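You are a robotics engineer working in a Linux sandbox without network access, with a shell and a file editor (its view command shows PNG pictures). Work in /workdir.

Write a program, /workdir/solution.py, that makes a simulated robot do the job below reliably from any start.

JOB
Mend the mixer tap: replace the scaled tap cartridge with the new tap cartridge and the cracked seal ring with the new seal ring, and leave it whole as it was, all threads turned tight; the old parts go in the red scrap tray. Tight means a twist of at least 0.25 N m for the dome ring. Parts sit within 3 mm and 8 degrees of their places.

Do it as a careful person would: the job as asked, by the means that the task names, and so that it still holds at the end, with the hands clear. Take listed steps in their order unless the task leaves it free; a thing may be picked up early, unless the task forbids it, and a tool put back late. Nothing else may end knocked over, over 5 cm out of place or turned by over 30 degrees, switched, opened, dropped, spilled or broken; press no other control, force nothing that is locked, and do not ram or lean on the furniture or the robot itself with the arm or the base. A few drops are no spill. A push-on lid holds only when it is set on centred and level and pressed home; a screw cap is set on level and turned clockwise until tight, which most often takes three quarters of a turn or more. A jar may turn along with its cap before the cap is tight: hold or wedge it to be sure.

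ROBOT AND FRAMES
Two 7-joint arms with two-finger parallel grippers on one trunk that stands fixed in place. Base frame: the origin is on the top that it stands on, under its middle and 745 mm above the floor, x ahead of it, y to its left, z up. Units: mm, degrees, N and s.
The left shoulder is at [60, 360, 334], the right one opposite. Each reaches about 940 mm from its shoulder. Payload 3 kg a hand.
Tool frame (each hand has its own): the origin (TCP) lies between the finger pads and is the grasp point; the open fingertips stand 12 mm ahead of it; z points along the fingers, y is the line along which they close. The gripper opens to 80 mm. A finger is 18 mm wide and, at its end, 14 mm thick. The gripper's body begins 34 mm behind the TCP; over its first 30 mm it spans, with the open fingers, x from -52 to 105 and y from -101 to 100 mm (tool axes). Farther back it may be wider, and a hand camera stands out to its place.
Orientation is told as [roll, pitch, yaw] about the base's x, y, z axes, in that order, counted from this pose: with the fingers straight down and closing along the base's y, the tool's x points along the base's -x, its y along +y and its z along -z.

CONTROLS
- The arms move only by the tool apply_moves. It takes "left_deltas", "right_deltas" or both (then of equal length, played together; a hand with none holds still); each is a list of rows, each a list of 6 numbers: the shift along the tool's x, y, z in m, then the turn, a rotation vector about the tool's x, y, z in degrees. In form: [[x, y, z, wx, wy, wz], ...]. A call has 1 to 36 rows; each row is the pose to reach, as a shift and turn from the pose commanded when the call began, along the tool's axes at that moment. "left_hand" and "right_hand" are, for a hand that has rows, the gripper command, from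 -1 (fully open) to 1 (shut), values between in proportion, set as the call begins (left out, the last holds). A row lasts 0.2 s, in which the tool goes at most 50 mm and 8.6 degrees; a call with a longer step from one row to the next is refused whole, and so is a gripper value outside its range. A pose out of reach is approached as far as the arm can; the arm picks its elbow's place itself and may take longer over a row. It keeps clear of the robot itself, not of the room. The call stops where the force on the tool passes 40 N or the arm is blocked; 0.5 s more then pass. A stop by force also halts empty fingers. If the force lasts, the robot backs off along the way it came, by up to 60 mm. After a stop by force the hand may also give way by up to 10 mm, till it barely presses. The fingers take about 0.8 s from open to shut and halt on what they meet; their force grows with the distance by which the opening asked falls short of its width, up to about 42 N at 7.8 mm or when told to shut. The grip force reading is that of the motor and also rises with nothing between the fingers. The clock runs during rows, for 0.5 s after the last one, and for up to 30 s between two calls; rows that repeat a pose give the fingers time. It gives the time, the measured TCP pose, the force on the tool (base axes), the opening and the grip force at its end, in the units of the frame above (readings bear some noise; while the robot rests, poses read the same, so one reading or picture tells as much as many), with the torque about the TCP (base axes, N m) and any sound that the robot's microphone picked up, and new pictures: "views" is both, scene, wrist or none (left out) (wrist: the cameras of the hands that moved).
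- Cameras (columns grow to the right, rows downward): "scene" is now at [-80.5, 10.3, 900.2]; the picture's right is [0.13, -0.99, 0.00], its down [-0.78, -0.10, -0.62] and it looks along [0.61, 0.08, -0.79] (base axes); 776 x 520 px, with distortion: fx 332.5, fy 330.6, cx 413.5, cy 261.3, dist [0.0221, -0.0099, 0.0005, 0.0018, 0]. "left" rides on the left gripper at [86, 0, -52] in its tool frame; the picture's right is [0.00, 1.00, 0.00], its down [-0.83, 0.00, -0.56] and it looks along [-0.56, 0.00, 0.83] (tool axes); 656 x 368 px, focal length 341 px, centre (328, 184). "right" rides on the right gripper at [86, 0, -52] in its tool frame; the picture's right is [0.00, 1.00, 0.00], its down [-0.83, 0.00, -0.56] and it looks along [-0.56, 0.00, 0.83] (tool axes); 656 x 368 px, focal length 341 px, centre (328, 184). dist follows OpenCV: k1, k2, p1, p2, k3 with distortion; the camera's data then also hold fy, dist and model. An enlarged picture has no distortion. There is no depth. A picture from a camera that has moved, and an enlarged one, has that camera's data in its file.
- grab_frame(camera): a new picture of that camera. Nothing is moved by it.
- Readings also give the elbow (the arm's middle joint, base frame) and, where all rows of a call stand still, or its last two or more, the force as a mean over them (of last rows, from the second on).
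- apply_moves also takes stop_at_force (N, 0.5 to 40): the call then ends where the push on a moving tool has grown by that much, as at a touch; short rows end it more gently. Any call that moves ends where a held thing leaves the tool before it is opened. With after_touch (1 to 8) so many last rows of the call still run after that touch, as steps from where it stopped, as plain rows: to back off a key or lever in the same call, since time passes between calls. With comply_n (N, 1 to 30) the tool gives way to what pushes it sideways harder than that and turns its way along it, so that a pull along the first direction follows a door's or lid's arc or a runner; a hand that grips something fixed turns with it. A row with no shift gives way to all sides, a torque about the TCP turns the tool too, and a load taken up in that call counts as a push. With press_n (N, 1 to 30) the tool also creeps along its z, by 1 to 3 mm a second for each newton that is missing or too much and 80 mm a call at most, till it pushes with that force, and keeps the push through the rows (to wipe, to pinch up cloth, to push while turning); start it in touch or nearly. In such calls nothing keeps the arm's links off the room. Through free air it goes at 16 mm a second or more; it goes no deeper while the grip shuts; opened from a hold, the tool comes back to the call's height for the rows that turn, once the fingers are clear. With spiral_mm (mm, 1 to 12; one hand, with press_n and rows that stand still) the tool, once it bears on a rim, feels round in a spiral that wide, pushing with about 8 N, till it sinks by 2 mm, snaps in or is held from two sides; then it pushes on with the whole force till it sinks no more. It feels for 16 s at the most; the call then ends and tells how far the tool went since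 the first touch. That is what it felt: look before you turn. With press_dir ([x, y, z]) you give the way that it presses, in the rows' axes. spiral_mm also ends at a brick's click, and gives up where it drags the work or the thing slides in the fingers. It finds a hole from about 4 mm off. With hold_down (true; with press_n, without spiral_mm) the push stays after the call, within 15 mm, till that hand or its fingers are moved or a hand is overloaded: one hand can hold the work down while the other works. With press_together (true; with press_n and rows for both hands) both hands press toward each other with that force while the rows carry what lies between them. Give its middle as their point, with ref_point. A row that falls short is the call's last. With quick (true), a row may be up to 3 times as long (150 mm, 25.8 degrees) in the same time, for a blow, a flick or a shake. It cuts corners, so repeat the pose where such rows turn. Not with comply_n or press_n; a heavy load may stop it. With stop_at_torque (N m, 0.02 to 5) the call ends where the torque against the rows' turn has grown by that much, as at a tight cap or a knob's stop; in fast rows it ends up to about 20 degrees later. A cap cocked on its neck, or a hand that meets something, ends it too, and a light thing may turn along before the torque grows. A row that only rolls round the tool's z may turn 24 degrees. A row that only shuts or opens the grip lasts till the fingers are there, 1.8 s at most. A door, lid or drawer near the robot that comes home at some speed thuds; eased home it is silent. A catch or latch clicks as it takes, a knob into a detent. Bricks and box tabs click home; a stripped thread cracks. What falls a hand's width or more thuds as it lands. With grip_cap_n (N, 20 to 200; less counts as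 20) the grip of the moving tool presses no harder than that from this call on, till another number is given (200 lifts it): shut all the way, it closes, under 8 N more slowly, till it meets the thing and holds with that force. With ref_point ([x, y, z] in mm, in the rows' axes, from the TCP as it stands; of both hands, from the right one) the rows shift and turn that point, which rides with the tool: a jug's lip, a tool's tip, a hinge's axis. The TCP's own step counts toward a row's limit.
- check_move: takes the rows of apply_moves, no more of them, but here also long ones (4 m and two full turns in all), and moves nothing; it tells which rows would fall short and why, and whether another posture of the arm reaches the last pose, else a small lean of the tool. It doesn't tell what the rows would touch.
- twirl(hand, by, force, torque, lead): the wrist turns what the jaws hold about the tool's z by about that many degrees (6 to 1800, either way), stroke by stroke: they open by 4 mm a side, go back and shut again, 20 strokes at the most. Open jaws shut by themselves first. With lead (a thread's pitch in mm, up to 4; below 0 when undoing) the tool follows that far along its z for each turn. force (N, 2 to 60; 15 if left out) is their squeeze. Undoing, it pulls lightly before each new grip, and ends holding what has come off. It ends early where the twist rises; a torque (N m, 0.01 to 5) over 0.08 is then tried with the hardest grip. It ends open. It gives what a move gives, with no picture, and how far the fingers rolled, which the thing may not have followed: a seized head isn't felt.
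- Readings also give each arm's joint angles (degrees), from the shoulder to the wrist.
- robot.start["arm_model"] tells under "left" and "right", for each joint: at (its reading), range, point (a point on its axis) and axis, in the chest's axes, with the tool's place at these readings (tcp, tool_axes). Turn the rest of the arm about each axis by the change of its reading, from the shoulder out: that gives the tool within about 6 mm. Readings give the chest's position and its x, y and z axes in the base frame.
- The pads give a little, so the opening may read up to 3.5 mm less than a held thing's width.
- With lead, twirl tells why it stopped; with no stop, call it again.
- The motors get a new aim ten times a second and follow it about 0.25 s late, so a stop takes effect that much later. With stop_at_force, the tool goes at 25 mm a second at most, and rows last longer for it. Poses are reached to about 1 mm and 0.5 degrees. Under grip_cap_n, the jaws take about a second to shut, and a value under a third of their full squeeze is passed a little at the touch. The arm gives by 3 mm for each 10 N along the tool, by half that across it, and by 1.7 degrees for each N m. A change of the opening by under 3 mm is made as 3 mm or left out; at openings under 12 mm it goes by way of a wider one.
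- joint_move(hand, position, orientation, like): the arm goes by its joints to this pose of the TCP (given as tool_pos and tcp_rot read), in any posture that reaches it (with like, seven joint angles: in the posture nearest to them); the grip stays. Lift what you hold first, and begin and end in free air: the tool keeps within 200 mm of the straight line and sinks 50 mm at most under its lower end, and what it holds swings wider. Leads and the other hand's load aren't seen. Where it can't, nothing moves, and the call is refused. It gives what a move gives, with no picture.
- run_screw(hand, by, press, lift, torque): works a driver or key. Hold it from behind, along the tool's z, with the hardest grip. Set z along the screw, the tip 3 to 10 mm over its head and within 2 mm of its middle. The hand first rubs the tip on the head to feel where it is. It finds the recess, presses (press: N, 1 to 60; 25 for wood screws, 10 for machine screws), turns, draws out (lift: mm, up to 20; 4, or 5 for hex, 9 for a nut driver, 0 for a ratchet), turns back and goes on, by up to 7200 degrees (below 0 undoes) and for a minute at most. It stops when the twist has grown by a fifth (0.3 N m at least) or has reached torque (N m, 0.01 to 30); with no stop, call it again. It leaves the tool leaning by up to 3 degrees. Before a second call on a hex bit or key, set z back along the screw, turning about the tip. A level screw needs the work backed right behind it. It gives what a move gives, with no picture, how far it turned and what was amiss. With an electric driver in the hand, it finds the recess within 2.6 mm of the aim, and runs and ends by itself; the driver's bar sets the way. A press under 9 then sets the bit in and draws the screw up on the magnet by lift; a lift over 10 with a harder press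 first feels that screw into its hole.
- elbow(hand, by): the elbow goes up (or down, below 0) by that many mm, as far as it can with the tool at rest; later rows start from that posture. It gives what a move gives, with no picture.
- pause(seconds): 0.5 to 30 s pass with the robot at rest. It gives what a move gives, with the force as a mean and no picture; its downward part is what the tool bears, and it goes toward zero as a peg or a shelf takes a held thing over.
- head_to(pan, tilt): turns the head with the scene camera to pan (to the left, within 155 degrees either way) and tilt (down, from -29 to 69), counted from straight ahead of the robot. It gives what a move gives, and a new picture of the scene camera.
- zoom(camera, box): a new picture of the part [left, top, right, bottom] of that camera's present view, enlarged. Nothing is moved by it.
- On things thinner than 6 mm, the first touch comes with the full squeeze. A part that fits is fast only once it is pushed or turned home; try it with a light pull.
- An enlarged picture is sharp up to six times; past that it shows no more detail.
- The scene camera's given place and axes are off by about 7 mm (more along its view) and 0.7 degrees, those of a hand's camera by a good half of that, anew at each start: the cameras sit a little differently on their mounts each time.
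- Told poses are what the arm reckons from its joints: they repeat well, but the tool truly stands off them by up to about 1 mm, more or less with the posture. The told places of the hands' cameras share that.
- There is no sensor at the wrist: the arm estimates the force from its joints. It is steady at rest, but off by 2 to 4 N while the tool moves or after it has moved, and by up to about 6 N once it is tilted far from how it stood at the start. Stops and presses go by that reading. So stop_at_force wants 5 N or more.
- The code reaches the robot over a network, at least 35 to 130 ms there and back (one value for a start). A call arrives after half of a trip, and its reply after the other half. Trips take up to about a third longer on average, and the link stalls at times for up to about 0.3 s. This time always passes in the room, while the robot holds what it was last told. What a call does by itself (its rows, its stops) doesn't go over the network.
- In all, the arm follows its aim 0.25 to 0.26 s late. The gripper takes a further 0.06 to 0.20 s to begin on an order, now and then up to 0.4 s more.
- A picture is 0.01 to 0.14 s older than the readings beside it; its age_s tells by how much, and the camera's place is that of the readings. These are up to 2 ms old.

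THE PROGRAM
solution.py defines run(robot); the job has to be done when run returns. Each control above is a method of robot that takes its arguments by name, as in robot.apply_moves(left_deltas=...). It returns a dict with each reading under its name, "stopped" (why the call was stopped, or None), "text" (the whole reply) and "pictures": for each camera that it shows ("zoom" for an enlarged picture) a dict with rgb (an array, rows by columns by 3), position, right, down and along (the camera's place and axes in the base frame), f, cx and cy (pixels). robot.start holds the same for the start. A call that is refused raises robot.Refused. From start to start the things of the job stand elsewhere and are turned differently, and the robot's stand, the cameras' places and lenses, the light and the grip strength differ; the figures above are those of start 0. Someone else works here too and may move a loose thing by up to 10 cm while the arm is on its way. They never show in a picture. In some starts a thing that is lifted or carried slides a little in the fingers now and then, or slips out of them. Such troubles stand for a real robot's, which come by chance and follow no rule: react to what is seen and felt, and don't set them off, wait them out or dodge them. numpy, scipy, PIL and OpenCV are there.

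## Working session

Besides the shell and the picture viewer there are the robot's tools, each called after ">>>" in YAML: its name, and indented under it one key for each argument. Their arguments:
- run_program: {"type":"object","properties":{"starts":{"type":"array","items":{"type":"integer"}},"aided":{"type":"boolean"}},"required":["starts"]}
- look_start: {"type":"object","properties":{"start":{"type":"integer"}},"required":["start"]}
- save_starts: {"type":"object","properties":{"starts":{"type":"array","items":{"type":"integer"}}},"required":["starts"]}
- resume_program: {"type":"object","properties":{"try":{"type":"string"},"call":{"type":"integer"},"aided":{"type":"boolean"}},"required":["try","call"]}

Start 0 reads:
clock: 0.0
left_tool_pos: [474.7, 330.9, 366.2]
left_tcp_rot: [0.0, 0.0, 0.0]
left_wrist_force: [0.1, 0.0, 0.0]
left_ft_torque: [-0.01, 0.0, -0.02]
left_grip_width: 79.9
left_grip_force: 0.0
left_joint angles: [-1.0, -24.7, 4.5, 138.8, 2.0, 65.8, 2.3]
left_elbow: [2.8, 352.0, 655.9]
right_tool_pos: [620.2, -132.4, 306.5]
right_tcp_rot: [0.0, 0.1, 0.0]
right_wrist_force: [0.3, 0.1, 0.2]
right_ft_torque: [-0.03, 0.03, -0.02]
right_grip_width: 79.9
right_grip_force: 0.0
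right_joint angles: [16.6, 11.1, 5.8, 108.0, -1.3, 61.0, 23.0]
right_elbow: [193.3, -311.1, 628.1]
chest position: [0.0, -0.3, 334.1]
chest axes: [[1.0, 0.0, 0.0], [0.0, 1.0, 0.0], [0.0, 0.0, 1.0]]
head pan, tilt: [7.4, 51.9]
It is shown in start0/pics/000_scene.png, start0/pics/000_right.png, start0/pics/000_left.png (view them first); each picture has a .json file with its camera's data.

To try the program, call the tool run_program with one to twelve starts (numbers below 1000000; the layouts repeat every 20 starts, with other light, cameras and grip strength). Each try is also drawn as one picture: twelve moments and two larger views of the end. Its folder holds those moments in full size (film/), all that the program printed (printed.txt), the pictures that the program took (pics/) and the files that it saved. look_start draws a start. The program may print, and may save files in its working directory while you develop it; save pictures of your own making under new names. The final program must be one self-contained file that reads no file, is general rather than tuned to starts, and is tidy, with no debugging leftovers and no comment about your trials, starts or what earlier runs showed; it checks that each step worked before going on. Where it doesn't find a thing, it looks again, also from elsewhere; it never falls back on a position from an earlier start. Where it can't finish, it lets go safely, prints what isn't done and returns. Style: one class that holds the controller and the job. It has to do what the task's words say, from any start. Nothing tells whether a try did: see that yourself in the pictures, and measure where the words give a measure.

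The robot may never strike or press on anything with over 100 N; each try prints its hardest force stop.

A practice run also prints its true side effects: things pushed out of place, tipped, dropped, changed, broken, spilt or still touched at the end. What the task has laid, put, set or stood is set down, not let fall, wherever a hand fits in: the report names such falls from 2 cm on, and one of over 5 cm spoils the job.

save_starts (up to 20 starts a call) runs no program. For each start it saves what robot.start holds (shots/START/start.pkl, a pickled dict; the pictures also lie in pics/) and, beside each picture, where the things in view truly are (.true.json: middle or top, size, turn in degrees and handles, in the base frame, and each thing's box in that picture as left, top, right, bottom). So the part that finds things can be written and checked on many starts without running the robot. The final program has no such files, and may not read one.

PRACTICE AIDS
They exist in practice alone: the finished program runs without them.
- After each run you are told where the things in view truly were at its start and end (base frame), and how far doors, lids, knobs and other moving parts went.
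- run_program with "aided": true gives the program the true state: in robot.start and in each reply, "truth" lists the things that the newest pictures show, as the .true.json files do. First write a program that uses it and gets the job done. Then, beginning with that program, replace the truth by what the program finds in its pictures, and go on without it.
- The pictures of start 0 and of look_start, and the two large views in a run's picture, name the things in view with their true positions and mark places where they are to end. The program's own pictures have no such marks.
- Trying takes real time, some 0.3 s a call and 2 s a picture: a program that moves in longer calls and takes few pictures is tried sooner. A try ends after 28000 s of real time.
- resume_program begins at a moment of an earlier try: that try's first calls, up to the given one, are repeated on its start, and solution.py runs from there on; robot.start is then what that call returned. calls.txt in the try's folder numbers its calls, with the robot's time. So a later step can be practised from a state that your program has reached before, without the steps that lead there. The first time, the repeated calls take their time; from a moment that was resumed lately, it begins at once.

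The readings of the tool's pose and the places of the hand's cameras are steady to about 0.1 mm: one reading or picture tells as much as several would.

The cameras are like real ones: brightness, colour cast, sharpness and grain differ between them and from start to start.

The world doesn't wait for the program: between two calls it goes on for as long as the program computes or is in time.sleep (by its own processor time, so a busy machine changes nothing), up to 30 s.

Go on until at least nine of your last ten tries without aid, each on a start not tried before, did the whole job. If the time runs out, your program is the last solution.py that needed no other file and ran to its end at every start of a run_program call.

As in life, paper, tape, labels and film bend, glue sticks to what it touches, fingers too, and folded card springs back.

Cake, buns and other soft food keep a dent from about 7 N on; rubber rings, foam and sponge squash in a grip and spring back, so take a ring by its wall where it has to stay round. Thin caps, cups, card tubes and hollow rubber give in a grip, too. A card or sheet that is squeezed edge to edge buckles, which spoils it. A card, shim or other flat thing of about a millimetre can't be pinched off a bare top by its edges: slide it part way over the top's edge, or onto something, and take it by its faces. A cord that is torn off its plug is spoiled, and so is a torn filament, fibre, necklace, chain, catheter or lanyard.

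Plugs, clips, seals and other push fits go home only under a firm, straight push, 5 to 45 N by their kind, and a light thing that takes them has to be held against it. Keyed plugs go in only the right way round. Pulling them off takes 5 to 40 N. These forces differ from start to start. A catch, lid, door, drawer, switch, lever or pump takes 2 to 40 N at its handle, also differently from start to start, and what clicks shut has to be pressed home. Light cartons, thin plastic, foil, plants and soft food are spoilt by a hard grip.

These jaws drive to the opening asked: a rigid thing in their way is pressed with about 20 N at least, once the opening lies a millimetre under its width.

```bash
cd /workdir && ls -laR . | head -50 && cat start0/pics/*.json
```

```text
.:
total 16
drwxr-xr-x  4 agent agent 4096 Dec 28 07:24 .
drwxr-xr-x 22 root  root  4096 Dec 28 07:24 ..
drwxr-xr-x  2 agent agent 4096 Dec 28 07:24 pics
drwxr-xr-x  3 agent agent 4096 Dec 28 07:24 start0

./pics:
total 8
drwxr-xr-x 2 agent agent 4096 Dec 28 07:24 .
drwxr-xr-x 4 agent agent 4096 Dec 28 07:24 ..

./start0:
total 12
drwxr-xr-x 3 agent agent 4096 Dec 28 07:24 .
drwxr-xr-x 4 agent agent 4096 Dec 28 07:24 ..
drwxr-xr-x 2 agent agent 4096 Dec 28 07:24 pics

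./start0/pics:
total 1284
drwxr-xr-x 2 agent agent   4096 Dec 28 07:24 .
drwxr-xr-x 3 agent agent   4096 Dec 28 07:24 ..
-rw-r--r-- 1 agent agent    192 Jan  1  1970 000_left.json
-rw-r--r-- 1 agent agent 356177 Jan  1  1970 000_left.png
-rw-r--r-- 1 agent agent    195 Jan  1  1970 000_right.json
-rw-r--r-- 1 agent agent 361153 Jan  1  1970 000_right.png
-rw-r--r-- 1 agent agent    270 Jan  1  1970 000_scene.json
-rw-r--r-- 1 agent agent 570986 Jan  1  1970 000_scene.png
{"position": [388.6, 331.4, 417.4], "right": [0.0009, 1.0, 0.0009], "down": [0.8269, -0.0013, 0.5624], "along": [0.5624, 0.0004, -0.8269], "f": 340.8, "cx": 328.0, "cy": 184.0, "age_s": 0.023}{"position": [533.6, -132.5, 358.3], "right": [0.0012, 1.0, -0.0001], "down": [0.8283, -0.0009, 0.5603], "along": [0.5603, -0.0007, -0.8283], "f": 340.8, "cx": 328.0, "cy": 184.0, "age_s": 0.029}{"position": [-80.5, 10.3, 900.2], "right": [0.129, -0.9916, 0.0], "down": [-0.7803, -0.1015, -0.6171], "along": [0.612, 0.0796, -0.7869], "f": 332.5, "cx": 413.5, "cy": 261.3, "fy": 330.6, "dist": [0.0221, -0.0099, 0.0005, 0.0018, 0], "model": "radial", "age_s": 0.042}
```

View /workdir/start0/pics/000_scene.png

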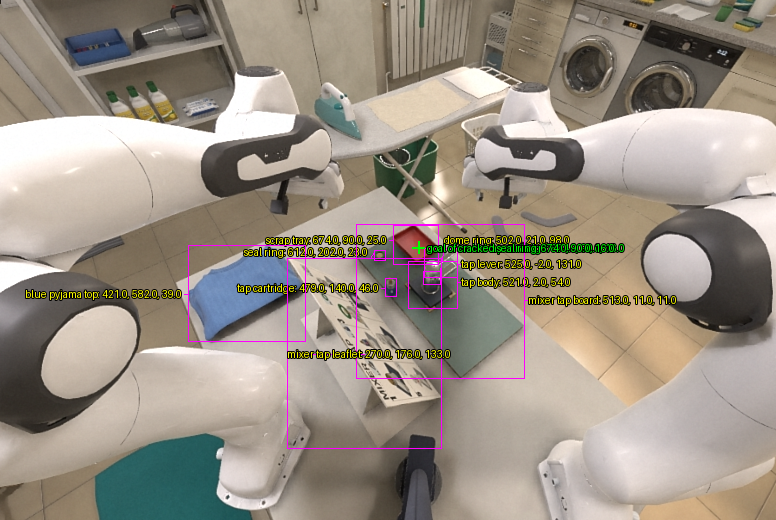

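View /workdir/start0/pics/000_right.png

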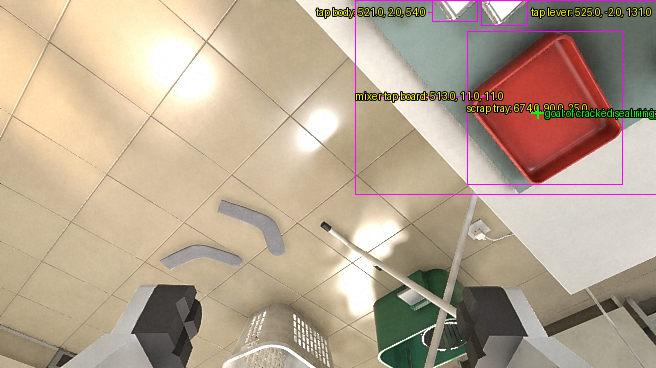

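View /workdir/start0/pics/000_left.png

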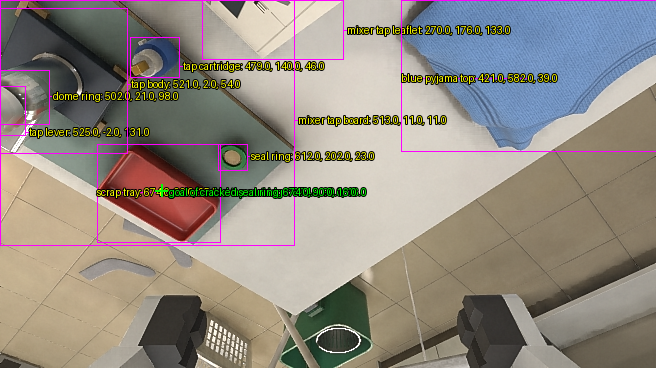

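>>> save_starts:
  starts: [0,1,2,3,4,5,6,7,8,9,10,11,12,13,14,15,16,17,18,19]

```text
shots/0: start.pkl, pics/000_scene.true.json, pics/000_right.true.json, pics/000_left.true.json
shots/1: start.pkl, pics/000_scene.true.json, pics/000_right.true.json, pics/000_left.true.json
shots/2: start.pkl, pics/000_scene.true.json, pics/000_right.true.json, pics/000_left.true.json
shots/3: start.pkl, pics/000_scene.true.json, pics/000_right.true.json, pics/000_left.true.json
shots/4: start.pkl, pics/000_scene.true.json, pics/000_right.true.json, pics/000_left.true.json
shots/5: start.pkl, pics/000_scene.true.json, pics/000_right.true.json, pics/000_left.true.json
shots/6: start.pkl, pics/000_scene.true.json, pics/000_right.true.json, pics/000_left.true.json
shots/7: start.pkl, pics/000_scene.true.json, pics/000_right.true.json, pics/000_left.true.json
shots/8: start.pkl, pics/000_scene.true.json, pics/000_right.true.json, pics/000_left.true.json
shots/9: start.pkl, pics/000_scene.true.json, pics/000_right.true.json, pics/000_left.true.json
shots/10: start.pkl, pics/000_scene.true.json, pics/000_right.true.json, pics/000_left.true.json
shots/11: start.pkl, pics/000_scene.true.json, pics/000_right.true.json, pics/000_left.true.json
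shots/12: start.pkl, pics/000_scene.true.json, pics/000_right.true.json, pics/000_left.true.json
shots/13: start.pkl, pics/000_scene.true.json, pics/000_right.true.json, pics/000_left.true.json
shots/14: start.pkl, pics/000_scene.true.json, pics/000_right.true.json, pics/000_left.true.json
shots/15: start.pkl, pics/000_scene.true.json, pics/000_right.true.json, pics/000_left.true.json
shots/16: start.pkl, pics/000_scene.true.json, pics/000_right.true.json, pics/000_left.true.json
shots/17: start.pkl, pics/000_scene.true.json, pics/000_right.true.json, pics/000_left.true.json
shots/18: start.pkl, pics/000_scene.true.json, pics/000_right.true.json, pics/000_left.true.json
shots/19: start.pkl, pics/000_scene.true.json, pics/000_right.true.json, pics/000_left.true.json
```

```bash
cd /workdir && ls -R . | head -60; nproc; free -g; python3 -c "import cv2, scipy, numpy; print(cv2.__version__, scipy.__version__, numpy.__version__)"; python3 --version; pip list 2>/dev/null
```

```text
.:
pics
shots
start0

./pics:

./shots:
0
1
10
11
12
13
14
15
16
17
18
19
2
3
4
5
6
7
8
9

./shots/0:
pics
start.pkl

./shots/0/pics:
000_left.json
000_left.png
000_left.true.json
000_right.json
000_right.png
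000_right.true.json
000_scene.json
000_scene.png
000_scene.true.json

./shots/1:
pics
start.pkl

./shots/1/pics:
000_left.json
000_left.png
000_left.true.json
000_right.json
000_right.png
000_right.true.json
000_scene.json
000_scene.png
000_scene.true.json

./shots/10:
2
               total        used        free      shared  buff/cache   available
Mem:               3           0           3           0           0           3
Swap:              0           0           0
4.12.0 1.16.1 2.3.5
Python 3.13.15
```

```bash
cd /workdir && cat shots/0/pics/000_scene.true.json; echo; python3 -c "
import pickle
d=pickle.load(open('shots/0/start.pkl','rb'))
for k,v in d.items():
    if k=='pictures':
        for c,p in v.items(): print(c,{kk:(vv.shape if hasattr(vv,'shape') and kk=='rgb' else vv) for kk,vv in p.items()})
    else: print(k,repr(v))
"
```

```text
{"time_s": 0.0, "things": [{"name": "tap cartridge", "centre": [479.0, 140.0, 46.0], "size": [35.0, 38.0, 68.0], "yaw": -72.0, "tilt": 0, "foot_top_z": [12.0, 80.0], "box": [385, 278, 396, 296]}, {"name": "seal ring", "centre": [612.0, 202.0, 23.0], "size": [37.0, 37.0, 6.0], "yaw": 45.0, "tilt": 0, "foot_top_z": [20.0, 26.0], "box": [374, 250, 385, 260]}, {"name": "dome ring", "centre": [502.0, 21.0, 98.0], "size": [49.0, 49.0, 24.0], "yaw": 45.0, "tilt": 0, "foot_top_z": [86.0, 110.0], "box": [423, 271, 440, 284]}, {"name": "tap lever", "centre": [525.0, -2.0, 131.0], "size": [45.0, 110.0, 32.0], "yaw": 45.0, "tilt": 0, "foot_top_z": [115.0, 147.0], "box": [424, 248, 457, 277]}, {"name": "red scrap tray", "top": [674.0, 90.0, 16.0], "size": [130.0, 90.0], "yaw": 45.0}, {"name": "tap body", "centre": [521.0, 2.0, 54.0], "size": [110.0, 143.0, 84.0], "yaw": 45.0, "tilt": 0, "foot_top_z": [12.0, 96.0], "box": [408, 261,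 457, 308]}, {"name": "mixer tap board", "centre": [513.0, 11.0, 11.0], "size": [520.0, 250.0, 22.0], "yaw": 45.0, "tilt": 0, "foot_top_z": [0.0, 23.0], "box": [356, 224, 524, 378]}, {"name": "scrap tray", "centre": [674.0, 90.0, 25.0], "size": [140.0, 100.0, 25.0], "yaw": 45.0, "tilt": 0, "foot_top_z": [12.0, 37.0], "box": [393, 225, 438, 264]}, {"name": "mixer tap leaflet", "centre": [270.0, 176.0, 133.0], "size": [420.0, 193.0, 265.0], "yaw": 44.0, "tilt": 0, "foot_top_z": [0.0, 265.0], "box": [287, 258, 441, 448]}, {"name": "blue pyjama top", "centre": [421.0, 582.0, 39.0], "corners": [[253.0, 618.0, 14.0], [462.0, 411.0, 16.0], [609.0, 566.0, 2.0], [404.0, 769.0, 2.0]], "top_z": 56.0, "own_corners": [[609.0, 566.0, 2.0], [404.0, 769.0, 2.0], [387.0, 647.0, 47.0], [481.0, 546.0, 47.0]], "lies_open": 0.43, "neck": [491.0, 654.0, 47.0], "box": [188, 245, 305, 341]}]}
stopped None
text 'clock: 0.0\nleft_tool_pos: [474.7, 330.9, 366.2]\nleft_tcp_rot: [0.0, 0.0, 0.0]\nleft_wrist_force: [0.1, 0.0, 0.0]\nleft_ft_torque: [-0.01, 0.0, -0.02]\nleft_grip_width: 79.9\nleft_grip_force: 0.0\nleft_joint angles: [-1.0, -24.7, 4.5, 138.8, 2.0, 65.8, 2.3]\nleft_elbow: [2.8, 352.0, 655.9]\nright_tool_pos: [620.2, -132.4, 306.5]\nright_tcp_rot: [0.0, 0.1, 0.0]\nright_wrist_force: [0.3, 0.1, 0.2]\nright_ft_torque: [-0.03, 0.03, -0.02]\nright_grip_width: 79.9\nright_grip_force: 0.0\nright_joint angles: [16.6, 11.1, 5.8, 108.0, -1.3, 61.0, 23.0]\nright_elbow: [193.3, -311.1, 628.1]\nchest position: [0.0, -0.3, 334.1]\nchest axes: [[1.0, 0.0, 0.0], [0.0, 1.0, 0.0], [0.0, 0.0, 1.0]]\nhead pan, tilt: [7.4, 51.9]'
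clock 0.0
left_tool_pos [474.7, 330.9, 366.2]
left_tcp_rot [0.0, 0.0, 0.0]
left_wrist_force [0.1, 0.0, 0.0]
left_ft_torque [-0.01, 0.0, -0.02]
left_grip_width 79.9
left_grip_force 0.0
left_joint angles [-1.0, -24.7, 4.5, 138.8, 2.0, 65.8, 2.3]
left_elbow [2.8, 352.0, 655.9]
right_tool_pos [620.2, -132.4, 306.5]
right_tcp_rot [0.0, 0.1, 0.0]
right_wrist_force [0.3, 0.1, 0.2]
right_ft_torque [-0.03, 0.03, -0.02]
right_grip_width 79.9
right_grip_force 0.0
right_joint angles [16.6, 11.1, 5.8, 108.0, -1.3, 61.0, 23.0]
right_elbow [193.3, -311.1, 628.1]
chest position [0.0, -0.3, 334.1]
chest axes [[1.0, 0.0, 0.0], [0.0, 1.0, 0.0], [0.0, 0.0, 1.0]]
head pan, tilt [7.4, 51.9]
scene {'position': array([-80.5,  10.3, 900.2]), 'right': array([ 0.129 , -0.9916,  0.    ]), 'down': array([-0.7803, -0.1015, -0.6171]), 'along': array([ 0.612 ,  0.0796, -0.7869]), 'f': 332.5, 'cx': 413.5, 'cy': 261.3, 'fy': 330.6, 'dist': array([ 0.0221, -0.0099,  0.0005,  0.0018,  0.    ]), 'model': 'radial', 'age_s': 0.042, 'rgb': (520, 776, 3)}
right {'position': array([ 533.6, -132.5,  358.3]), 'right': array([ 1.2e-03,  1.0e+00, -1.0e-04]), 'down': array([ 0.8283, -0.0009,  0.5603]), 'along': array([ 5.603e-01, -7.000e-04, -8.283e-01]), 'f': 340.8, 'cx': 328.0, 'cy': 184.0, 'age_s': 0.029, 'rgb': (368, 656, 3)}
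left {'position': array([388.6, 331.4, 417.4]), 'right': array([9.e-04, 1.e+00, 9.e-04]), 'down': array([ 0.8269, -0.0013,  0.5624]), 'along': array([ 5.624e-01,  4.000e-04, -8.269e-01]), 'f': 340.8, 'cx': 328.0, 'cy': 184.0, 'age_s': 0.023, 'rgb': (368, 656, 3)}
arm_model {'left': {'at': [-1.01, -24.65, 4.53, 138.82, 2.04, 65.75, 2.26], 'range': [[-164.0, 164.0], [-99.0, 99.0], [-164.0, 164.0], [6.0, 174.0], [-164.0, 164.0], [-33.0, 179.0], [-209.0, 119.0]], 'point': [[60.0, 360.0, 0.0], [60.0, 360.0, 0.0], [-71.8, 357.7, 287.2], [3.1, 352.5, 321.5], [386.7, 334.4, 239.2], [386.7, 334.4, 239.2], [474.7, 331.0, 132.3]], 'axis': [[0.0, 0.0, -1.0], [-0.0177, 0.9998, 0.0], [0.4171, 0.0074, -0.9089], [0.0541, 0.998, 0.0329], [-0.9113, 0.0359, 0.4102], [0.0395, 0.9992, 0.0005], [-0.0005, -0.0004, 1.0]], 'slides': [False, False, False, False, False, False, False], 'tcp': [474.7, 331.0, 32.3], 'tool_axes': [[-1.0, 0.0002, -0.0005], [0.0002, 1.0, 0.0004], [0.0005, 0.0004, -1.0]]}, 'right': {'at': [16.62, 11.11, 5.84, 108.03, -1.27, 61.03, 23.02], 'range': [[-164.0, 164.0], [-99.0, 99.0], [-164.0, 164.0], [6.0, 174.0], [-164.0, 164.0], [-33.0, 179.0], [-209.0, 119.0]], 'point': [[60.0, -360.0, 0.0], [60.0, -360.0, 0.0], [118.4, -342.6, 310.1], [193.1, -311.5, 294.3], [539.7, -166.5, 179.7], [539.7, -166.5, 179.7], [620.5, -132.2, 72.6]], 'axis': [[0.0, 0.0, 1.0], [-0.2861, 0.9582, 0.0], [0.1847, 0.0551, 0.9813], [-0.3803, 0.9246, 0.0196], [0.8045, 0.3412, -0.4861], [-0.3903, 0.9207, 0.0002], [-0.0019, -0.0005, -1.0]], 'slides': [False, False, False, False, False, False, False], 'tcp': [620.3, -132.3, -27.4], 'tool_axes': [[-1.0, 0.0007, 0.0019], [0.0007, 1.0, -0.0005], [-0.0019, -0.0005, -1.0]]}}
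```

```bash
cd /workdir && python3 -c "
import json
for s in range(20):
    d=json.load(open(f'shots/{s}/pics/000_scene.true.json'))
    print('---',s)
    L=d if isinstance(d,list) else d.get('things',d)
    for t in L:
        print('  ',{k:v for k,v in t.items() if k not in('box',)})
" | head -150
```

```text
--- 0
   {'name': 'tap cartridge', 'centre': [479.0, 140.0, 46.0], 'size': [35.0, 38.0, 68.0], 'yaw': -72.0, 'tilt': 0, 'foot_top_z': [12.0, 80.0]}
   {'name': 'seal ring', 'centre': [612.0, 202.0, 23.0], 'size': [37.0, 37.0, 6.0], 'yaw': 45.0, 'tilt': 0, 'foot_top_z': [20.0, 26.0]}
   {'name': 'dome ring', 'centre': [502.0, 21.0, 98.0], 'size': [49.0, 49.0, 24.0], 'yaw': 45.0, 'tilt': 0, 'foot_top_z': [86.0, 110.0]}
   {'name': 'tap lever', 'centre': [525.0, -2.0, 131.0], 'size': [45.0, 110.0, 32.0], 'yaw': 45.0, 'tilt': 0, 'foot_top_z': [115.0, 147.0]}
   {'name': 'red scrap tray', 'top': [674.0, 90.0, 16.0], 'size': [130.0, 90.0], 'yaw': 45.0}
   {'name': 'tap body', 'centre': [521.0, 2.0, 54.0], 'size': [110.0, 143.0, 84.0], 'yaw': 45.0, 'tilt': 0, 'foot_top_z': [12.0, 96.0]}
   {'name': 'mixer tap board', 'centre': [513.0, 11.0, 11.0], 'size': [520.0, 250.0, 22.0], 'yaw': 45.0, 'tilt': 0, 'foot_top_z': [0.0, 23.0]}
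   {'name': 'scrap tray', 'centre': [674.0, 90.0, 25.0], 'size': [140.0, 100.0, 25.0], 'yaw': 45.0, 'tilt': 0, 'foot_top_z': [12.0, 37.0]}
   {'name': 'mixer tap leaflet', 'centre': [270.0, 176.0, 133.0], 'size': [420.0, 193.0, 265.0], 'yaw': 44.0, 'tilt': 0, 'foot_top_z': [0.0, 265.0]}
   {'name': 'blue pyjama top', 'centre': [421.0, 582.0, 39.0], 'corners': [[253.0, 618.0, 14.0], [462.0, 411.0, 16.0], [609.0, 566.0, 2.0], [404.0, 769.0, 2.0]], 'top_z': 56.0, 'own_corners': [[609.0, 566.0, 2.0], [404.0, 769.0, 2.0], [387.0, 647.0, 47.0], [481.0, 546.0, 47.0]], 'lies_open': 0.43, 'neck': [491.0, 654.0, 47.0]}
--- 1
   {'name': 'tap cartridge', 'centre': [568.0, 112.0, 46.0], 'size': [35.0, 38.0, 68.0], 'yaw': -11.0, 'tilt': 0, 'foot_top_z': [12.0, 80.0]}
   {'name': 'seal ring', 'centre': [612.0, 202.0, 23.0], 'size': [37.0, 37.0, 6.0], 'yaw': 45.0, 'tilt': 0, 'foot_top_z': [20.0, 26.0]}
   {'name': 'dome ring', 'centre': [502.0, 21.0, 98.0], 'size': [49.0, 49.0, 24.0], 'yaw': 45.0, 'tilt': 0, 'foot_top_z': [86.0, 110.0]}
   {'name': 'tap lever', 'centre': [525.0, -2.0, 131.0], 'size': [45.0, 110.0, 32.0], 'yaw': 45.0, 'tilt': 0, 'foot_top_z': [115.0, 147.0]}
   {'name': 'red scrap tray', 'top': [674.0, 90.0, 16.0], 'size': [130.0, 90.0], 'yaw': 45.0}
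   {'name': 'tap body', 'centre': [521.0, 2.0, 54.0], 'size': [110.0, 143.0, 84.0], 'yaw': 45.0, 'tilt': 0, 'foot_top_z': [12.0, 96.0]}
   {'name': 'mixer tap board', 'centre': [513.0, 11.0, 11.0], 'size': [520.0, 250.0, 22.0], 'yaw': 45.0, 'tilt': 0, 'foot_top_z': [0.0, 23.0]}
   {'name': 'scrap tray', 'centre': [674.0, 90.0, 25.0], 'size': [140.0, 100.0, 25.0], 'yaw': 45.0, 'tilt': 0, 'foot_top_z': [12.0, 37.0]}
   {'name': 'mixer tap leaflet', 'centre': [263.0, 151.0, 133.0], 'size': [420.0, 193.0, 265.0], 'yaw': 54.0, 'tilt': 0, 'foot_top_z': [0.0, 265.0]}
--- 2
   {'name': 'tap cartridge', 'centre': [508.0, 147.0, 46.0], 'size': [35.0, 38.0, 68.0], 'yaw': 19.0, 'tilt': 0, 'foot_top_z': [12.0, 80.0]}
   {'name': 'seal ring', 'centre': [541.0, 202.0, 23.0], 'size': [37.0, 37.0, 6.0], 'yaw': 45.0, 'tilt': 0, 'foot_top_z': [20.0, 26.0]}
   {'name': 'dome ring', 'centre': [431.0, 21.0, 98.0], 'size': [49.0, 49.0, 24.0], 'yaw': 45.0, 'tilt': 0, 'foot_top_z': [86.0, 110.0]}
   {'name': 'tap lever', 'centre': [454.0, -2.0, 131.0], 'size': [45.0, 110.0, 32.0], 'yaw': 45.0, 'tilt': 0, 'foot_top_z': [115.0, 147.0]}
   {'name': 'red scrap tray', 'top': [603.0, 90.0, 16.0], 'size': [130.0, 90.0], 'yaw': 45.0}
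   {'name': 'tap body', 'centre': [450.0, 2.0, 54.0], 'size': [110.0, 143.0, 84.0], 'yaw': 45.0, 'tilt': 0, 'foot_top_z': [12.0, 96.0]}
   {'name': 'mixer tap board', 'centre': [442.0, 11.0, 11.0], 'size': [520.0, 250.0, 22.0], 'yaw': 45.0, 'tilt': 0, 'foot_top_z': [0.0, 23.0]}
   {'name': 'scrap tray', 'centre': [603.0, 90.0, 25.0], 'size': [140.0, 100.0, 25.0], 'yaw': 45.0, 'tilt': 0, 'foot_top_z': [12.0, 37.0]}
   {'name': 'blue pyjama top', 'centre': [350.0, 582.0, 39.0], 'corners': [[182.0, 618.0, 14.0], [392.0, 411.0, 16.0], [538.0, 566.0, 2.0], [334.0, 769.0, 2.0]], 'top_z': 56.0, 'own_corners': [[538.0, 566.0, 2.0], [334.0, 769.0, 2.0], [316.0, 647.0, 47.0], [410.0, 546.0, 47.0]], 'lies_open': 0.43, 'neck': [420.0, 654.0, 47.0]}
--- 3
   {'name': 'tap cartridge', 'centre': [547.0, 214.0, 46.0], 'size': [35.0, 38.0, 68.0], 'yaw': -131.0, 'tilt': 0, 'foot_top_z': [12.0, 80.0]}
   {'name': 'seal ring', 'centre': [612.0, 202.0, 23.0], 'size': [37.0, 37.0, 6.0], 'yaw': 45.0, 'tilt': 0, 'foot_top_z': [20.0, 26.0]}
   {'name': 'dome ring', 'centre': [502.0, 21.0, 98.0], 'size': [49.0, 49.0, 24.0], 'yaw': 45.0, 'tilt': 0, 'foot_top_z': [86.0, 110.0]}
   {'name': 'tap lever', 'centre': [525.0, -2.0, 131.0], 'size': [45.0, 110.0, 32.0], 'yaw': 45.0, 'tilt': 0, 'foot_top_z': [115.0, 147.0]}
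   {'name': 'red scrap tray', 'top': [672.0, 130.0, 16.0], 'size': [130.0, 90.0], 'yaw': -129.0}
   {'name': 'tap body', 'centre': [521.0, 2.0, 54.0], 'size': [110.0, 143.0, 84.0], 'yaw': 45.0, 'tilt': 0, 'foot_top_z': [12.0, 96.0]}
   {'name': 'mixer tap board', 'centre': [513.0, 11.0, 11.0], 'size': [520.0, 250.0, 22.0], 'yaw': 45.0, 'tilt': 0, 'foot_top_z': [0.0, 23.0]}
   {'name': 'scrap tray', 'centre': [672.0, 130.0, 25.0], 'size': [140.0, 100.0, 25.0], 'yaw': -129.0, 'tilt': 0, 'foot_top_z': [12.0, 37.0]}
   {'name': 'mixer tap leaflet', 'centre': [260.0, 151.0, 133.0], 'size': [420.0, 193.0, 265.0], 'yaw': 49.0, 'tilt': 0, 'foot_top_z': [0.0, 265.0]}
   {'name': 'blue pyjama top', 'centre': [421.0, 582.0, 39.0], 'corners': [[253.0, 618.0, 14.0], [462.0, 411.0, 16.0], [609.0, 566.0, 2.0], [404.0, 769.0, 2.0]], 'top_z': 56.0, 'own_corners': [[609.0, 566.0, 2.0], [404.0, 769.0, 2.0], [387.0, 647.0, 47.0], [481.0, 546.0, 47.0]], 'lies_open': 0.43, 'neck': [491.0, 654.0, 47.0]}
--- 4
   {'name': 'tap cartridge', 'centre': [484.0, 123.0, 46.0], 'size': [35.0, 38.0, 68.0], 'yaw': 74.0, 'tilt': 0, 'foot_top_z': [12.0, 80.0]}
   {'name': 'seal ring', 'centre': [541.0, 202.0, 23.0], 'size': [37.0, 37.0, 6.0], 'yaw': 45.0, 'tilt': 0, 'foot_top_z': [20.0, 26.0]}
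   {'name': 'dome ring', 'centre': [431.0, 21.0, 98.0], 'size': [49.0, 49.0, 24.0], 'yaw': 45.0, 'tilt': 0, 'foot_top_z': [86.0, 110.0]}
   {'name': 'tap lever', 'centre': [454.0, -2.0, 131.0], 'size': [45.0, 110.0, 32.0], 'yaw': 45.0, 'tilt': 0, 'foot_top_z': [115.0, 147.0]}
   {'name': 'red scrap tray', 'top': [603.0, 90.0, 16.0], 'size': [130.0, 90.0], 'yaw': 45.0}
   {'name': 'tap body', 'centre': [450.0, 2.0, 54.0], 'size': [110.0, 143.0, 84.0], 'yaw': 45.0, 'tilt': 0, 'foot_top_z': [12.0, 96.0]}
   {'name': 'mixer tap leaflet', 'centre': [237.0, 170.0, 133.0], 'size': [420.0, 193.0, 265.0], 'yaw': 42.0, 'tilt': 0, 'foot_top_z': [0.0, 265.0]}
   {'name': 'scrap tray', 'centre': [603.0, 90.0, 25.0], 'size': [140.0, 100.0, 25.0], 'yaw': 45.0, 'tilt': 0, 'foot_top_z': [12.0, 37.0]}
   {'name': 'mixer tap board', 'centre': [442.0, 11.0, 11.0], 'size': [520.0, 250.0, 22.0], 'yaw': 45.0, 'tilt': 0, 'foot_top_z': [0.0, 23.0]}
   {'name': 'blue pyjama top', 'centre': [350.0, 582.0, 39.0], 'corners': [[182.0, 618.0, 14.0], [392.0, 411.0, 16.0], [538.0, 566.0, 2.0], [334.0, 769.0, 2.0]], 'top_z': 56.0, 'own_corners': [[538.0, 566.0, 2.0], [334.0, 769.0, 2.0], [316.0, 647.0, 47.0], [410.0, 546.0, 47.0]], 'lies_open': 0.43, 'neck': [420.0, 654.0, 47.0]}
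--- 5
   {'name': 'tap cartridge', 'centre': [454.0, 109.0, 46.0], 'size': [35.0, 38.0, 68.0], 'yaw': 180.0, 'tilt': 0, 'foot_top_z': [12.0, 80.0]}
   {'name': 'seal ring', 'centre': [612.0, 202.0, 23.0], 'size': [37.0, 37.0, 6.0], 'yaw': 45.0, 'tilt': 0, 'foot_top_z': [20.0, 26.0]}
   {'name': 'dome ring', 'centre': [502.0, 21.0, 98.0], 'size': [49.0, 49.0, 24.0], 'yaw': 45.0, 'tilt': 0, 'foot_top_z': [86.0, 110.0]}
   {'name': 'tap lever', 'centre': [525.0, -2.0, 131.0], 'size': [45.0, 110.0, 32.0], 'yaw': 45.0, 'tilt': 0, 'foot_top_z': [115.0, 147.0]}
   {'name': 'red scrap tray', 'top': [674.0, 90.0, 16.0], 'size': [130.0, 90.0], 'yaw': 45.0}
   {'name': 'tap body', 'centre': [521.0, 2.0, 54.0], 'size': [110.0, 143.0, 84.0], 'yaw': 45.0, 'tilt': 0, 'foot_top_z': [12.0, 96.0]}
   {'name': 'scrap tray', 'centre': [674.0, 90.0, 25.0], 'size': [140.0, 100.0, 25.0], 'yaw': 45.0, 'tilt': 0, 'foot_top_z': [12.0, 37.0]}
   {'name': 'mixer tap board', 'centre': [513.0, 11.0, 11.0], 'size': [520.0, 250.0, 22.0], 'yaw': 45.0, 'tilt': 0, 'foot_top_z': [0.0, 23.0]}
--- 6
   {'name': 'tap cartridge', 'centre': [382.0, 113.0, 46.0], 'size': [35.0, 38.0, 68.0], 'yaw': -174.0, 'tilt': 0, 'foot_top_z': [12.0, 80.0]}
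   {'name': 'seal ring', 'centre': [541.0, 202.0, 23.0], 'size': [37.0, 37.0, 6.0], 'yaw': 45.0, 'tilt': 0, 'foot_top_z': [20.0, 26.0]}
   {'name': 'dome ring', 'centre': [431.0, 21.0, 98.0], 'size': [49.0, 49.0, 24.0], 'yaw': 45.0, 'tilt': 0, 'foot_top_z': [86.0, 110.0]}
   {'name': 'tap lever', 'centre': [454.0, -2.0, 131.0], 'size': [45.0, 110.0, 32.0], 'yaw': 45.0, 'tilt': 0, 'foot_top_z': [115.0, 147.0]}
   {'name': 'red scrap tray', 'top': [603.0, 90.0, 16.0], 'size': [130.0, 90.0], 'yaw': 45.0}
   {'name': 'mixer tap leaflet', 'centre': [232.0, 204.0, 133.0], 'size': [420.0, 193.0, 265.0], 'yaw': 39.0, 'tilt': 0, 'foot_top_z': [0.0, 265.0]}
   {'name': 'blue pyjama top', 'centre': [350.0, 582.0, 39.0], 'corners': [[182.0, 618.0, 14.0], [392.0, 411.0, 16.0], [538.0, 566.0, 2.0], [334.0, 769.0, 2.0]], 'top_z': 56.0, 'own_corners': [[538.0, 566.0, 2.0], [334.0, 769.0, 2.0], [316.0, 647.0, 47.0], [410.0, 546.0, 47.0]], 'lies_open': 0.43, 'neck': [420.0, 654.0, 47.0]}
   {'name': 'tap body', 'centre': [450.0, 2.0, 54.0], 'size': [110.0, 143.0, 84.0], 'yaw': 45.0, 'tilt': 0, 'foot_top_z': [12.0, 96.0]}
   {'name': 'scrap tray', 'centre': [603.0, 90.0, 25.0], 'size': [140.0, 100.0, 25.0], 'yaw': 45.0, 'tilt': 0, 'foot_top_z': [12.0, 37.0]}
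   {'name': 'mixer tap board', 'centre': [442.0, 11.0, 11.0], 'size': [520.0, 250.0, 22.0], 'yaw': 45.0, 'tilt': 0, 'foot_top_z': [0.0, 23.0]}
--- 7
   {'name': 'tap cartridge', 'centre': [590.0, 318.0, 18.0], 'size': [35.0, 38.0, 68.0], 'yaw': -42.0, 'tilt': 90, 'foot_top_z': [-7.0, 44.0]}
   {'name': 'seal ring', 'centre': [541.0, 202.0, 23.0], 'size': [37.0, 37.0, 6.0], 'yaw': 45.0, 'tilt': 0, 'foot_top_z': [20.0, 26.0]}
   {'name': 'dome ring', 'centre': [431.0, 21.0, 98.0], 'size': [49.0, 49.0, 24.0], 'yaw': 45.0, 'tilt': 0, 'foot_top_z': [86.0, 110.0]}
   {'name': 'tap lever', 'centre': [454.0, -2.0, 131.0], 'size': [45.0, 110.0, 32.0], 'yaw': 45.0, 'tilt': 0, 'foot_top_z': [115.0, 147.0]}
   {'name': 'red scrap tray', 'top': [593.0, 69.0, 16.0], 'size': [130.0, 90.0], 'yaw': -134.0}
   {'name': 'mixer tap leaflet', 'centre': [240.0, 217.0, 133.0], 'size': [420.0, 193.0, 265.0], 'yaw': 53.0, 'tilt': 0, 'foot_top_z': [0.0, 265.0]}
   {'name': 'tap body', 'centre': [450.0, 2.0, 54.0], 'size': [110.0, 143.0, 84.0], 'yaw': 45.0, 'tilt': 0, 'foot_top_z': [12.0, 96.0]}
   {'name': 'scrap tray', 'centre': [593.0, 69.0, 25.0], 'size': [140.0, 100.0, 25.0], 'yaw': -134.0, 'tilt': 0, 'foot_top_z': [12.0, 37.0]}
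   {'name': 'mixer tap board', 'centre': [442.0, 11.0, 11.0], 'size': [520.0, 250.0, 22.0], 'yaw': 45.0, 'tilt': 0, 'foot_top_z': [0.0, 23.0]}
   {'name': 'blue pyjama top', 'centre': [350.0, 582.0, 39.0], 'corners': [[182.0, 618.0, 14.0], [392.0, 411.0, 16.0], [538.0, 566.0, 2.0], [334.0, 769.0, 2.0]], 'top_z': 56.0, 'own_corners': [[538.0, 566.0, 2.0], [334.0, 769.0, 2.0], [316.0, 647.0, 47.0], [410.0, 546.0, 47.0]], 'lies_open': 0.43, 'neck': [420.0, 654.0, 47.0]}
--- 8
   {'name': 'tap cartridge', 'centre': [454.0, 134.0, 46.0], 'size': [35.0, 38.0, 68.0], 'yaw': -77.0, 'tilt': 0, 'foot_top_z': [12.0, 80.0]}
   {'name': 'seal ring', 'centre': [541.0, 202.0, 23.0], 'size': [37.0, 37.0, 6.0], 'yaw': 45.0, 'tilt': 0, 'foot_top_z': [20.0, 26.0]}
   {'name': 'dome ring', 'centre': [431.0, 21.0, 98.0], 'size': [49.0, 49.0, 24.0], 'yaw': 45.0, 'tilt': 0, 'foot_top_z': [86.0, 110.0]}
   {'name': 'tap lever', 'centre': [454.0, -2.0, 131.0], 'size': [45.0, 110.0, 32.0], 'yaw': 45.0, 'tilt': 0, 'foot_top_z': [115.0, 147.0]}
   {'name': 'red scrap tray', 'top': [580.0, 51.0, 16.0], 'size': [130.0, 90.0], 'yaw': 142.0}
   {'name': 'scrap tray', 'centre': [580.0, 51.0, 25.0], 'size': [140.0, 100.0, 25.0], 'yaw': 142.0, 'tilt': 0, 'foot_top_z': [12.0, 37.0]}
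   {'name': 'tap body', 'centre': [450.0, 2.0, 54.0], 'size': [110.0, 143.0, 84.0], 'yaw': 45.0, 'tilt': 0, 'foot_top_z': [12.0, 96.0]}
   {'name': 'mixer tap leaflet', 'centre': [216.0, 206.0, 133.0], 'size': [420.0, 193.0, 265.0], 'yaw': 31.0, 'tilt': 0, 'foot_top_z': [0.0, 265.0]}
   {'name': 'mixer tap board', 'centre': [442.0, 11.0, 11.0], 'size': [520.0, 250.0, 22.0], 'yaw': 45.0, 'tilt': 0, 'foot_top_z': [0.0, 23.0]}
--- 9
   {'name': 'tap cartridge', 'centre': [428.0, 219.0, 46.0], 'size': [35.0, 38.0, 68.0], 'yaw': 117.0, 'tilt': 0, 'foot_top_z': [12.0, 80.0]}
   {'name': 'seal ring', 'centre': [506.0, 237.0, 23.0], 'size': [37.0, 37.0, 6.0], 'yaw': 45.0, 'tilt': 0, 'foot_top_z': [20.0, 26.0]}
   {'name': 'dome ring', 'centre': [396.0, 57.0, 98.0], 'size': [49.0, 49.0, 24.0], 'yaw': 45.0, 'tilt': 0, 'foot_top_z': [86.0, 110.0]}
   {'name': 'tap lever', 'centre': [419.0, 34.0, 131.0], 'size': [45.0, 110.0, 32.0], 'yaw': 45.0, 'tilt': 0, 'foot_top_z': [115.0, 147.0]}
   {'name': 'red scrap tray', 'top': [568.0, 125.0, 16.0], 'size': [130.0, 90.0], 'yaw': 45.0}
   {'name': 'scrap tray', 'centre': [568.0, 125.0, 25.0], 'size': [140.0, 100.0, 25.0], 'yaw': 45.0, 'tilt': 0, 'foot_top_z': [12.0, 37.0]}
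   {'name': 'blue pyjama top', 'centre': [315.0, 618.0, 39.0], 'corners': [[147.0, 654.0, 14.0], [356.0, 447.0, 16.0], [503.0, 601.0, 2.0], [298.0, 804.0, 2.0]], 'top_z': 56.0, 'own_corners': [[503.0, 601.0, 2.0], [298.0, 804.0, 2.0], [281.0, 682.0, 47.0], [375.0, 582.0, 47.0]], 'lies_open': 0.43, 'neck': [385.0, 689.0, 47.0]}
   {'name': 'tap body', 'centre': [415.0, 38.0, 54.0], 'size': [110.0, 143.0, 84.0], 'yaw': 45.0, 'tilt': 0, 'foot_top_z': [12.0, 96.0]}
   {'name': 'mixer tap board', 'centre': [407.0, 46.0, 11.0], 'size': [520.0, 250.0, 22.0], 'yaw': 45.0, 'tilt': 0, 'foot_top_z': [0.0, 23.0]}
--- 10
   {'name': 'tap cartridge', 'centre': [529.0, 267.0, 46.0], 'size': [35.0, 38.0, 68.0], 'yaw': -34.0, 'tilt': 0, 'foot_top_z': [12.0, 80.0]}
   {'name': 'seal ring', 'centre': [541.0, 202.0, 23.0], 'size': [37.0, 37.0, 6.0], 'yaw': 45.0, 'tilt': 0, 'foot_top_z': [20.0, 26.0]}
   {'name': 'dome ring', 'centre': [431.0, 21.0, 98.0], 'size': [49.0, 49.0, 24.0], 'yaw': 45.0, 'tilt': 0, 'foot_top_z': [86.0, 110.0]}
   {'name': 'tap lever', 'centre': [454.0, -2.0, 131.0], 'size': [45.0, 110.0, 32.0], 'yaw': 45.0, 'tilt': 0, 'foot_top_z': [115.0, 147.0]}
   {'name': 'red scrap tray', 'top': [585.0, 115.0, 16.0], 'size': [130.0, 90.0], 'yaw': -125.0}
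   {'name': 'tap body', 'centre': [450.0, 2.0, 54.0], 'size': [110.0, 143.0, 84.0], 'yaw': 45.0, 'tilt': 0, 'foot_top_z': [12.0, 96.0]}
   {'name': 'mixer tap board', 'centre': [442.0, 11.0, 11.0], 'size': [520.0, 250.0, 22.0], 'yaw': 45.0, 'tilt': 0, 'foot_top_z': [0.0, 23.0]}
   {'name': 'scrap tray', 'centre': [585.0, 115.0, 25.0], 'size': [140.0, 100.0, 25.0], 'yaw': -125.0, 'tilt': 0, 'foot_top_z': [12.0, 37.0]}
   {'name': 'blue pyjama top', 'centre': [350.0, 582.0, 39.0], 'corners': [[182.0, 618.0, 14.0], [392.0, 411.0, 16.0], [538.0, 566.0, 2.0], [334.0, 769.0, 2.0]], 'top_z': 56.0, 'own_corners': [[538.0, 566.0, 2.0], [334.0, 769.0, 2.0], [316.0, 647.0, 47.0], [410.0, 546.0, 47.0]], 'lies_open': 0.43, 'neck': [420.0, 654.0, 47.0]}
--- 11
   {'name': 'tap cartridge', 'centre': [638.0, 252.0, 16.0], 'size': [35.0, 38.0, 68.0], 'yaw': 136.0, 'tilt': 90, 'foot_top_z': [-9.0, 42.0]}
   {'name': 'seal ring', 'centre': [541.0, 202.0, 23.0], 'size': [37.0, 37.0, 6.0], 'yaw': 45.0, 'tilt': 0, 'foot_top_z': [20.0, 26.0]}
   {'name': 'dome ring', 'centre': [431.0, 21.0, 98.0], 'size': [49.0, 49.0, 24.0], 'yaw': 45.0, 'tilt': 0, 'foot_top_z': [86.0, 110.0]}
   {'name': 'tap lever', 'centre': [454.0, -2.0, 131.0], 'size': [45.0, 110.0, 32.0], 'yaw': 45.0, 'tilt': 0, 'foot_top_z': [115.0, 147.0]}
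   {'name': 'red scrap tray', 'top': [603.0, 90.0, 16.0], 'size': [130.0, 90.0], 'yaw': 45.0}
   {'name': 'tap body', 'centre': [450.0, 2.0, 54.0], 'size': [110.0, 143.0, 84.0], 'yaw': 45.0, 'tilt': 0, 'foot_top_z': [12.0, 96.0]}
   {'name': 'scrap tray', 'centre': [603.0, 90.0, 25.0], 'size': [140.0, 100.0, 25.0], 'yaw': 45.0, 'tilt': 0, 'foot_top_z': [12.0, 37.0]}
   {'name': 'mixer tap board', 'centre': [442.0, 11.0, 11.0], 'size': [520.0, 250.0, 22.0], 'yaw': 45.0, 'tilt': 0, 'foot_top_z': [0.0, 23.0]}
--- 12
   {'name': 'tap cartridge', 'centre': [692.0, 278.0, 17.0], 'size': [35.0, 38.0, 68.0], 'yaw': -45.0, 'tilt': 90, 'foot_top_z': [-3.0, 38.0]}
   {'name': 'seal ring', 'centre': [612.0, 202.0, 23.0], 'size': [37.0, 37.0, 6.0], 'yaw': 45.0, 'tilt': 0, 'foot_top_z': [20.0, 26.0]}
   {'name': 'dome ring', 'centre': [502.0, 21.0, 98.0], 'size': [49.0, 49.0, 24.0], 'yaw': 45.0, 'tilt': 0, 'foot_top_z': [86.0, 110.0]}
   {'name': 'tap lever', 'centre': [525.0, -2.0, 131.0], 'size': [45.0, 110.0, 32.0], 'yaw': 45.0, 'tilt': 0, 'foot_top_z': [115.0, 147.0]}
   {'name': 'red scrap tray', 'top': [674.0, 90.0, 16.0], 'size': [130.0, 90.0], 'yaw': 45.0}
   {'name': 'tap body', 'centre': [521.0, 2.0, 54.0], 'size': [110.0, 143.0, 84.0], 'yaw': 45.0, 'tilt': 0, 'foot_top_z': [12.0, 96.0]}
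   {'name': 'mixer tap board', 'centre': [513.0, 11.0, 11.0], 'size': [520.0, 250.0, 22.0], 'yaw': 45.0, 'tilt': 0, 'foot_top_z': [0.0, 23.0]}
   {'name': 'mixer tap leaflet', 'centre': [263.0, 130.0, 133.0], 'size': [420.0, 193.0, 265.0], 'yaw': 51.0, 'tilt': 0, 'foot_top_z': [0.0, 265.0]}
   {'name': 'blue pyjama top', 'centre': [421.0, 582.0, 39.0], 'corners': [[253.0, 618.0, 14.0], [462.0, 411.0, 16.0], [609.0, 566.0, 2.0], [404.0, 769.0, 2.0]], 'top_z': 56.0, 'own_corners': [[609.0, 566.0, 2.0], [404.0, 769.0, 2.0], [387.0, 647.0, 47.0], [481.0, 546.0, 47.0]], 'lies_open': 0.43, 'neck': [491.0, 654.0, 47.0]}
   {'name': 'scrap tray', 'centre': [674.0, 90.0, 25.0], 'size': [140.0, 100.0, 25.0], 'yaw': 45.0, 'tilt': 0, 'foot_top_z': [12.0, 37.0]}
--- 13
   {'name': 'tap cartridge', 'centre': [422.0, 104.0, 46.0], 'size': [35.0, 38.0, 68.0], 'yaw': -122.0, 'tilt': 0, 'foot_top_z': [12.0, 80.0]}
   {'name': 'seal ring', 'centre': [506.0, 166.0, 23.0], 'size': [37.0, 37.0, 6.0], 'yaw': 45.0, 'tilt': 0, 'foot_top_z': [20.0, 26.0]}
   {'name': 'dome ring', 'centre': [396.0, -14.0, 98.0], 'size': [49.0, 49.0, 24.0], 'yaw': 45.0, 'tilt': 0, 'foot_top_z': [86.0, 110.0]}
   {'name': 'tap lever', 'centre': [419.0, -37.0, 131.0], 'size': [45.0, 110.0, 32.0], 'yaw': 45.0, 'tilt': 0, 'foot_top_z': [115.0, 147.0]}
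   {'name': 'red scrap tray', 'top': [557.0, 55.0, 16.0], 'size': [130.0, 90.0], 'yaw': -154.0}
   {'name': 'scrap tray', 'centre': [557.0, 55.0, 25.0], 'size': [140.0, 100.0, 25.0], 'yaw': -154.0, 'tilt': 0, 'foot_top_z': [12.0, 37.0]}
   {'name': 'tap body', 'centre': [415.0, -33.0, 54.0], 'size': [110.0, 143.0, 84.0], 'yaw': 45.0, 'tilt': 0, 'foot_top_z': [12.0, 96.0]}
   {'name': 'mixer tap leaflet', 'centre': [217.0, 170.0, 133.0], 'size': [420.0, 193.0, 265.0], 'yaw': 45.0, 'tilt': 0, 'foot_top_z': [0.0, 265.0]}
   {'name': 'mixer tap board', 'centre': [407.0, -25.0, 11.0], 'size': [520.0, 250.0, 22.0], 'yaw': 45.0, 'tilt': 0, 'foot_top_z': [0.0, 23.0]}
   {'name': 'blue pyjama top', 'centre': [315.0, 547.0, 39.0], 'corners': [[147.0, 583.0, 14.0], [356.0, 376.0, 16.0], [503.0, 531.0, 2.0], [298.0, 734.0, 2.0]], 'top_z': 56.0, 'own_corners': [[503.0, 531.0, 2.0], [298.0, 734.0, 2.0], [281.0, 611.0, 47.0], [375.0, 511.0, 47.0]], 'lies_open': 0.43, 'neck': [385.0, 619.0, 47.0]}
--- 14
   {'name': 'tap cartridge', 'centre': [472.0, 255.0, 46.0], 'size': [35.0, 38.0, 68.0], 'yaw': 122.0, 'tilt': 0, 'foot_top_z': [12.0, 80.0]}
   {'name': 'seal ring', 'centre': [541.0, 272.0, 23.0], 'size': [37.0, 37.0, 6.0], 'yaw': 45.0, 'tilt': 0, 'foot_top_z': [20.0, 26.0]}
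   {'name': 'dome ring', 'centre': [431.0, 92.0, 98.0], 'size': [49.0, 49.0, 24.0], 'yaw': 45.0, 'tilt': 0, 'foot_top_z': [86.0, 110.0]}
   {'name': 'tap lever', 'centre': [454.0, 69.0, 131.0], 'size': [45.0, 110.0, 32.0], 'yaw': 45.0, 'tilt': 0, 'foot_top_z': [115.0, 147.0]}Exception ignored on flushing sys.stdout:
BrokenPipeError: [Errno 32] Broken pipe
```

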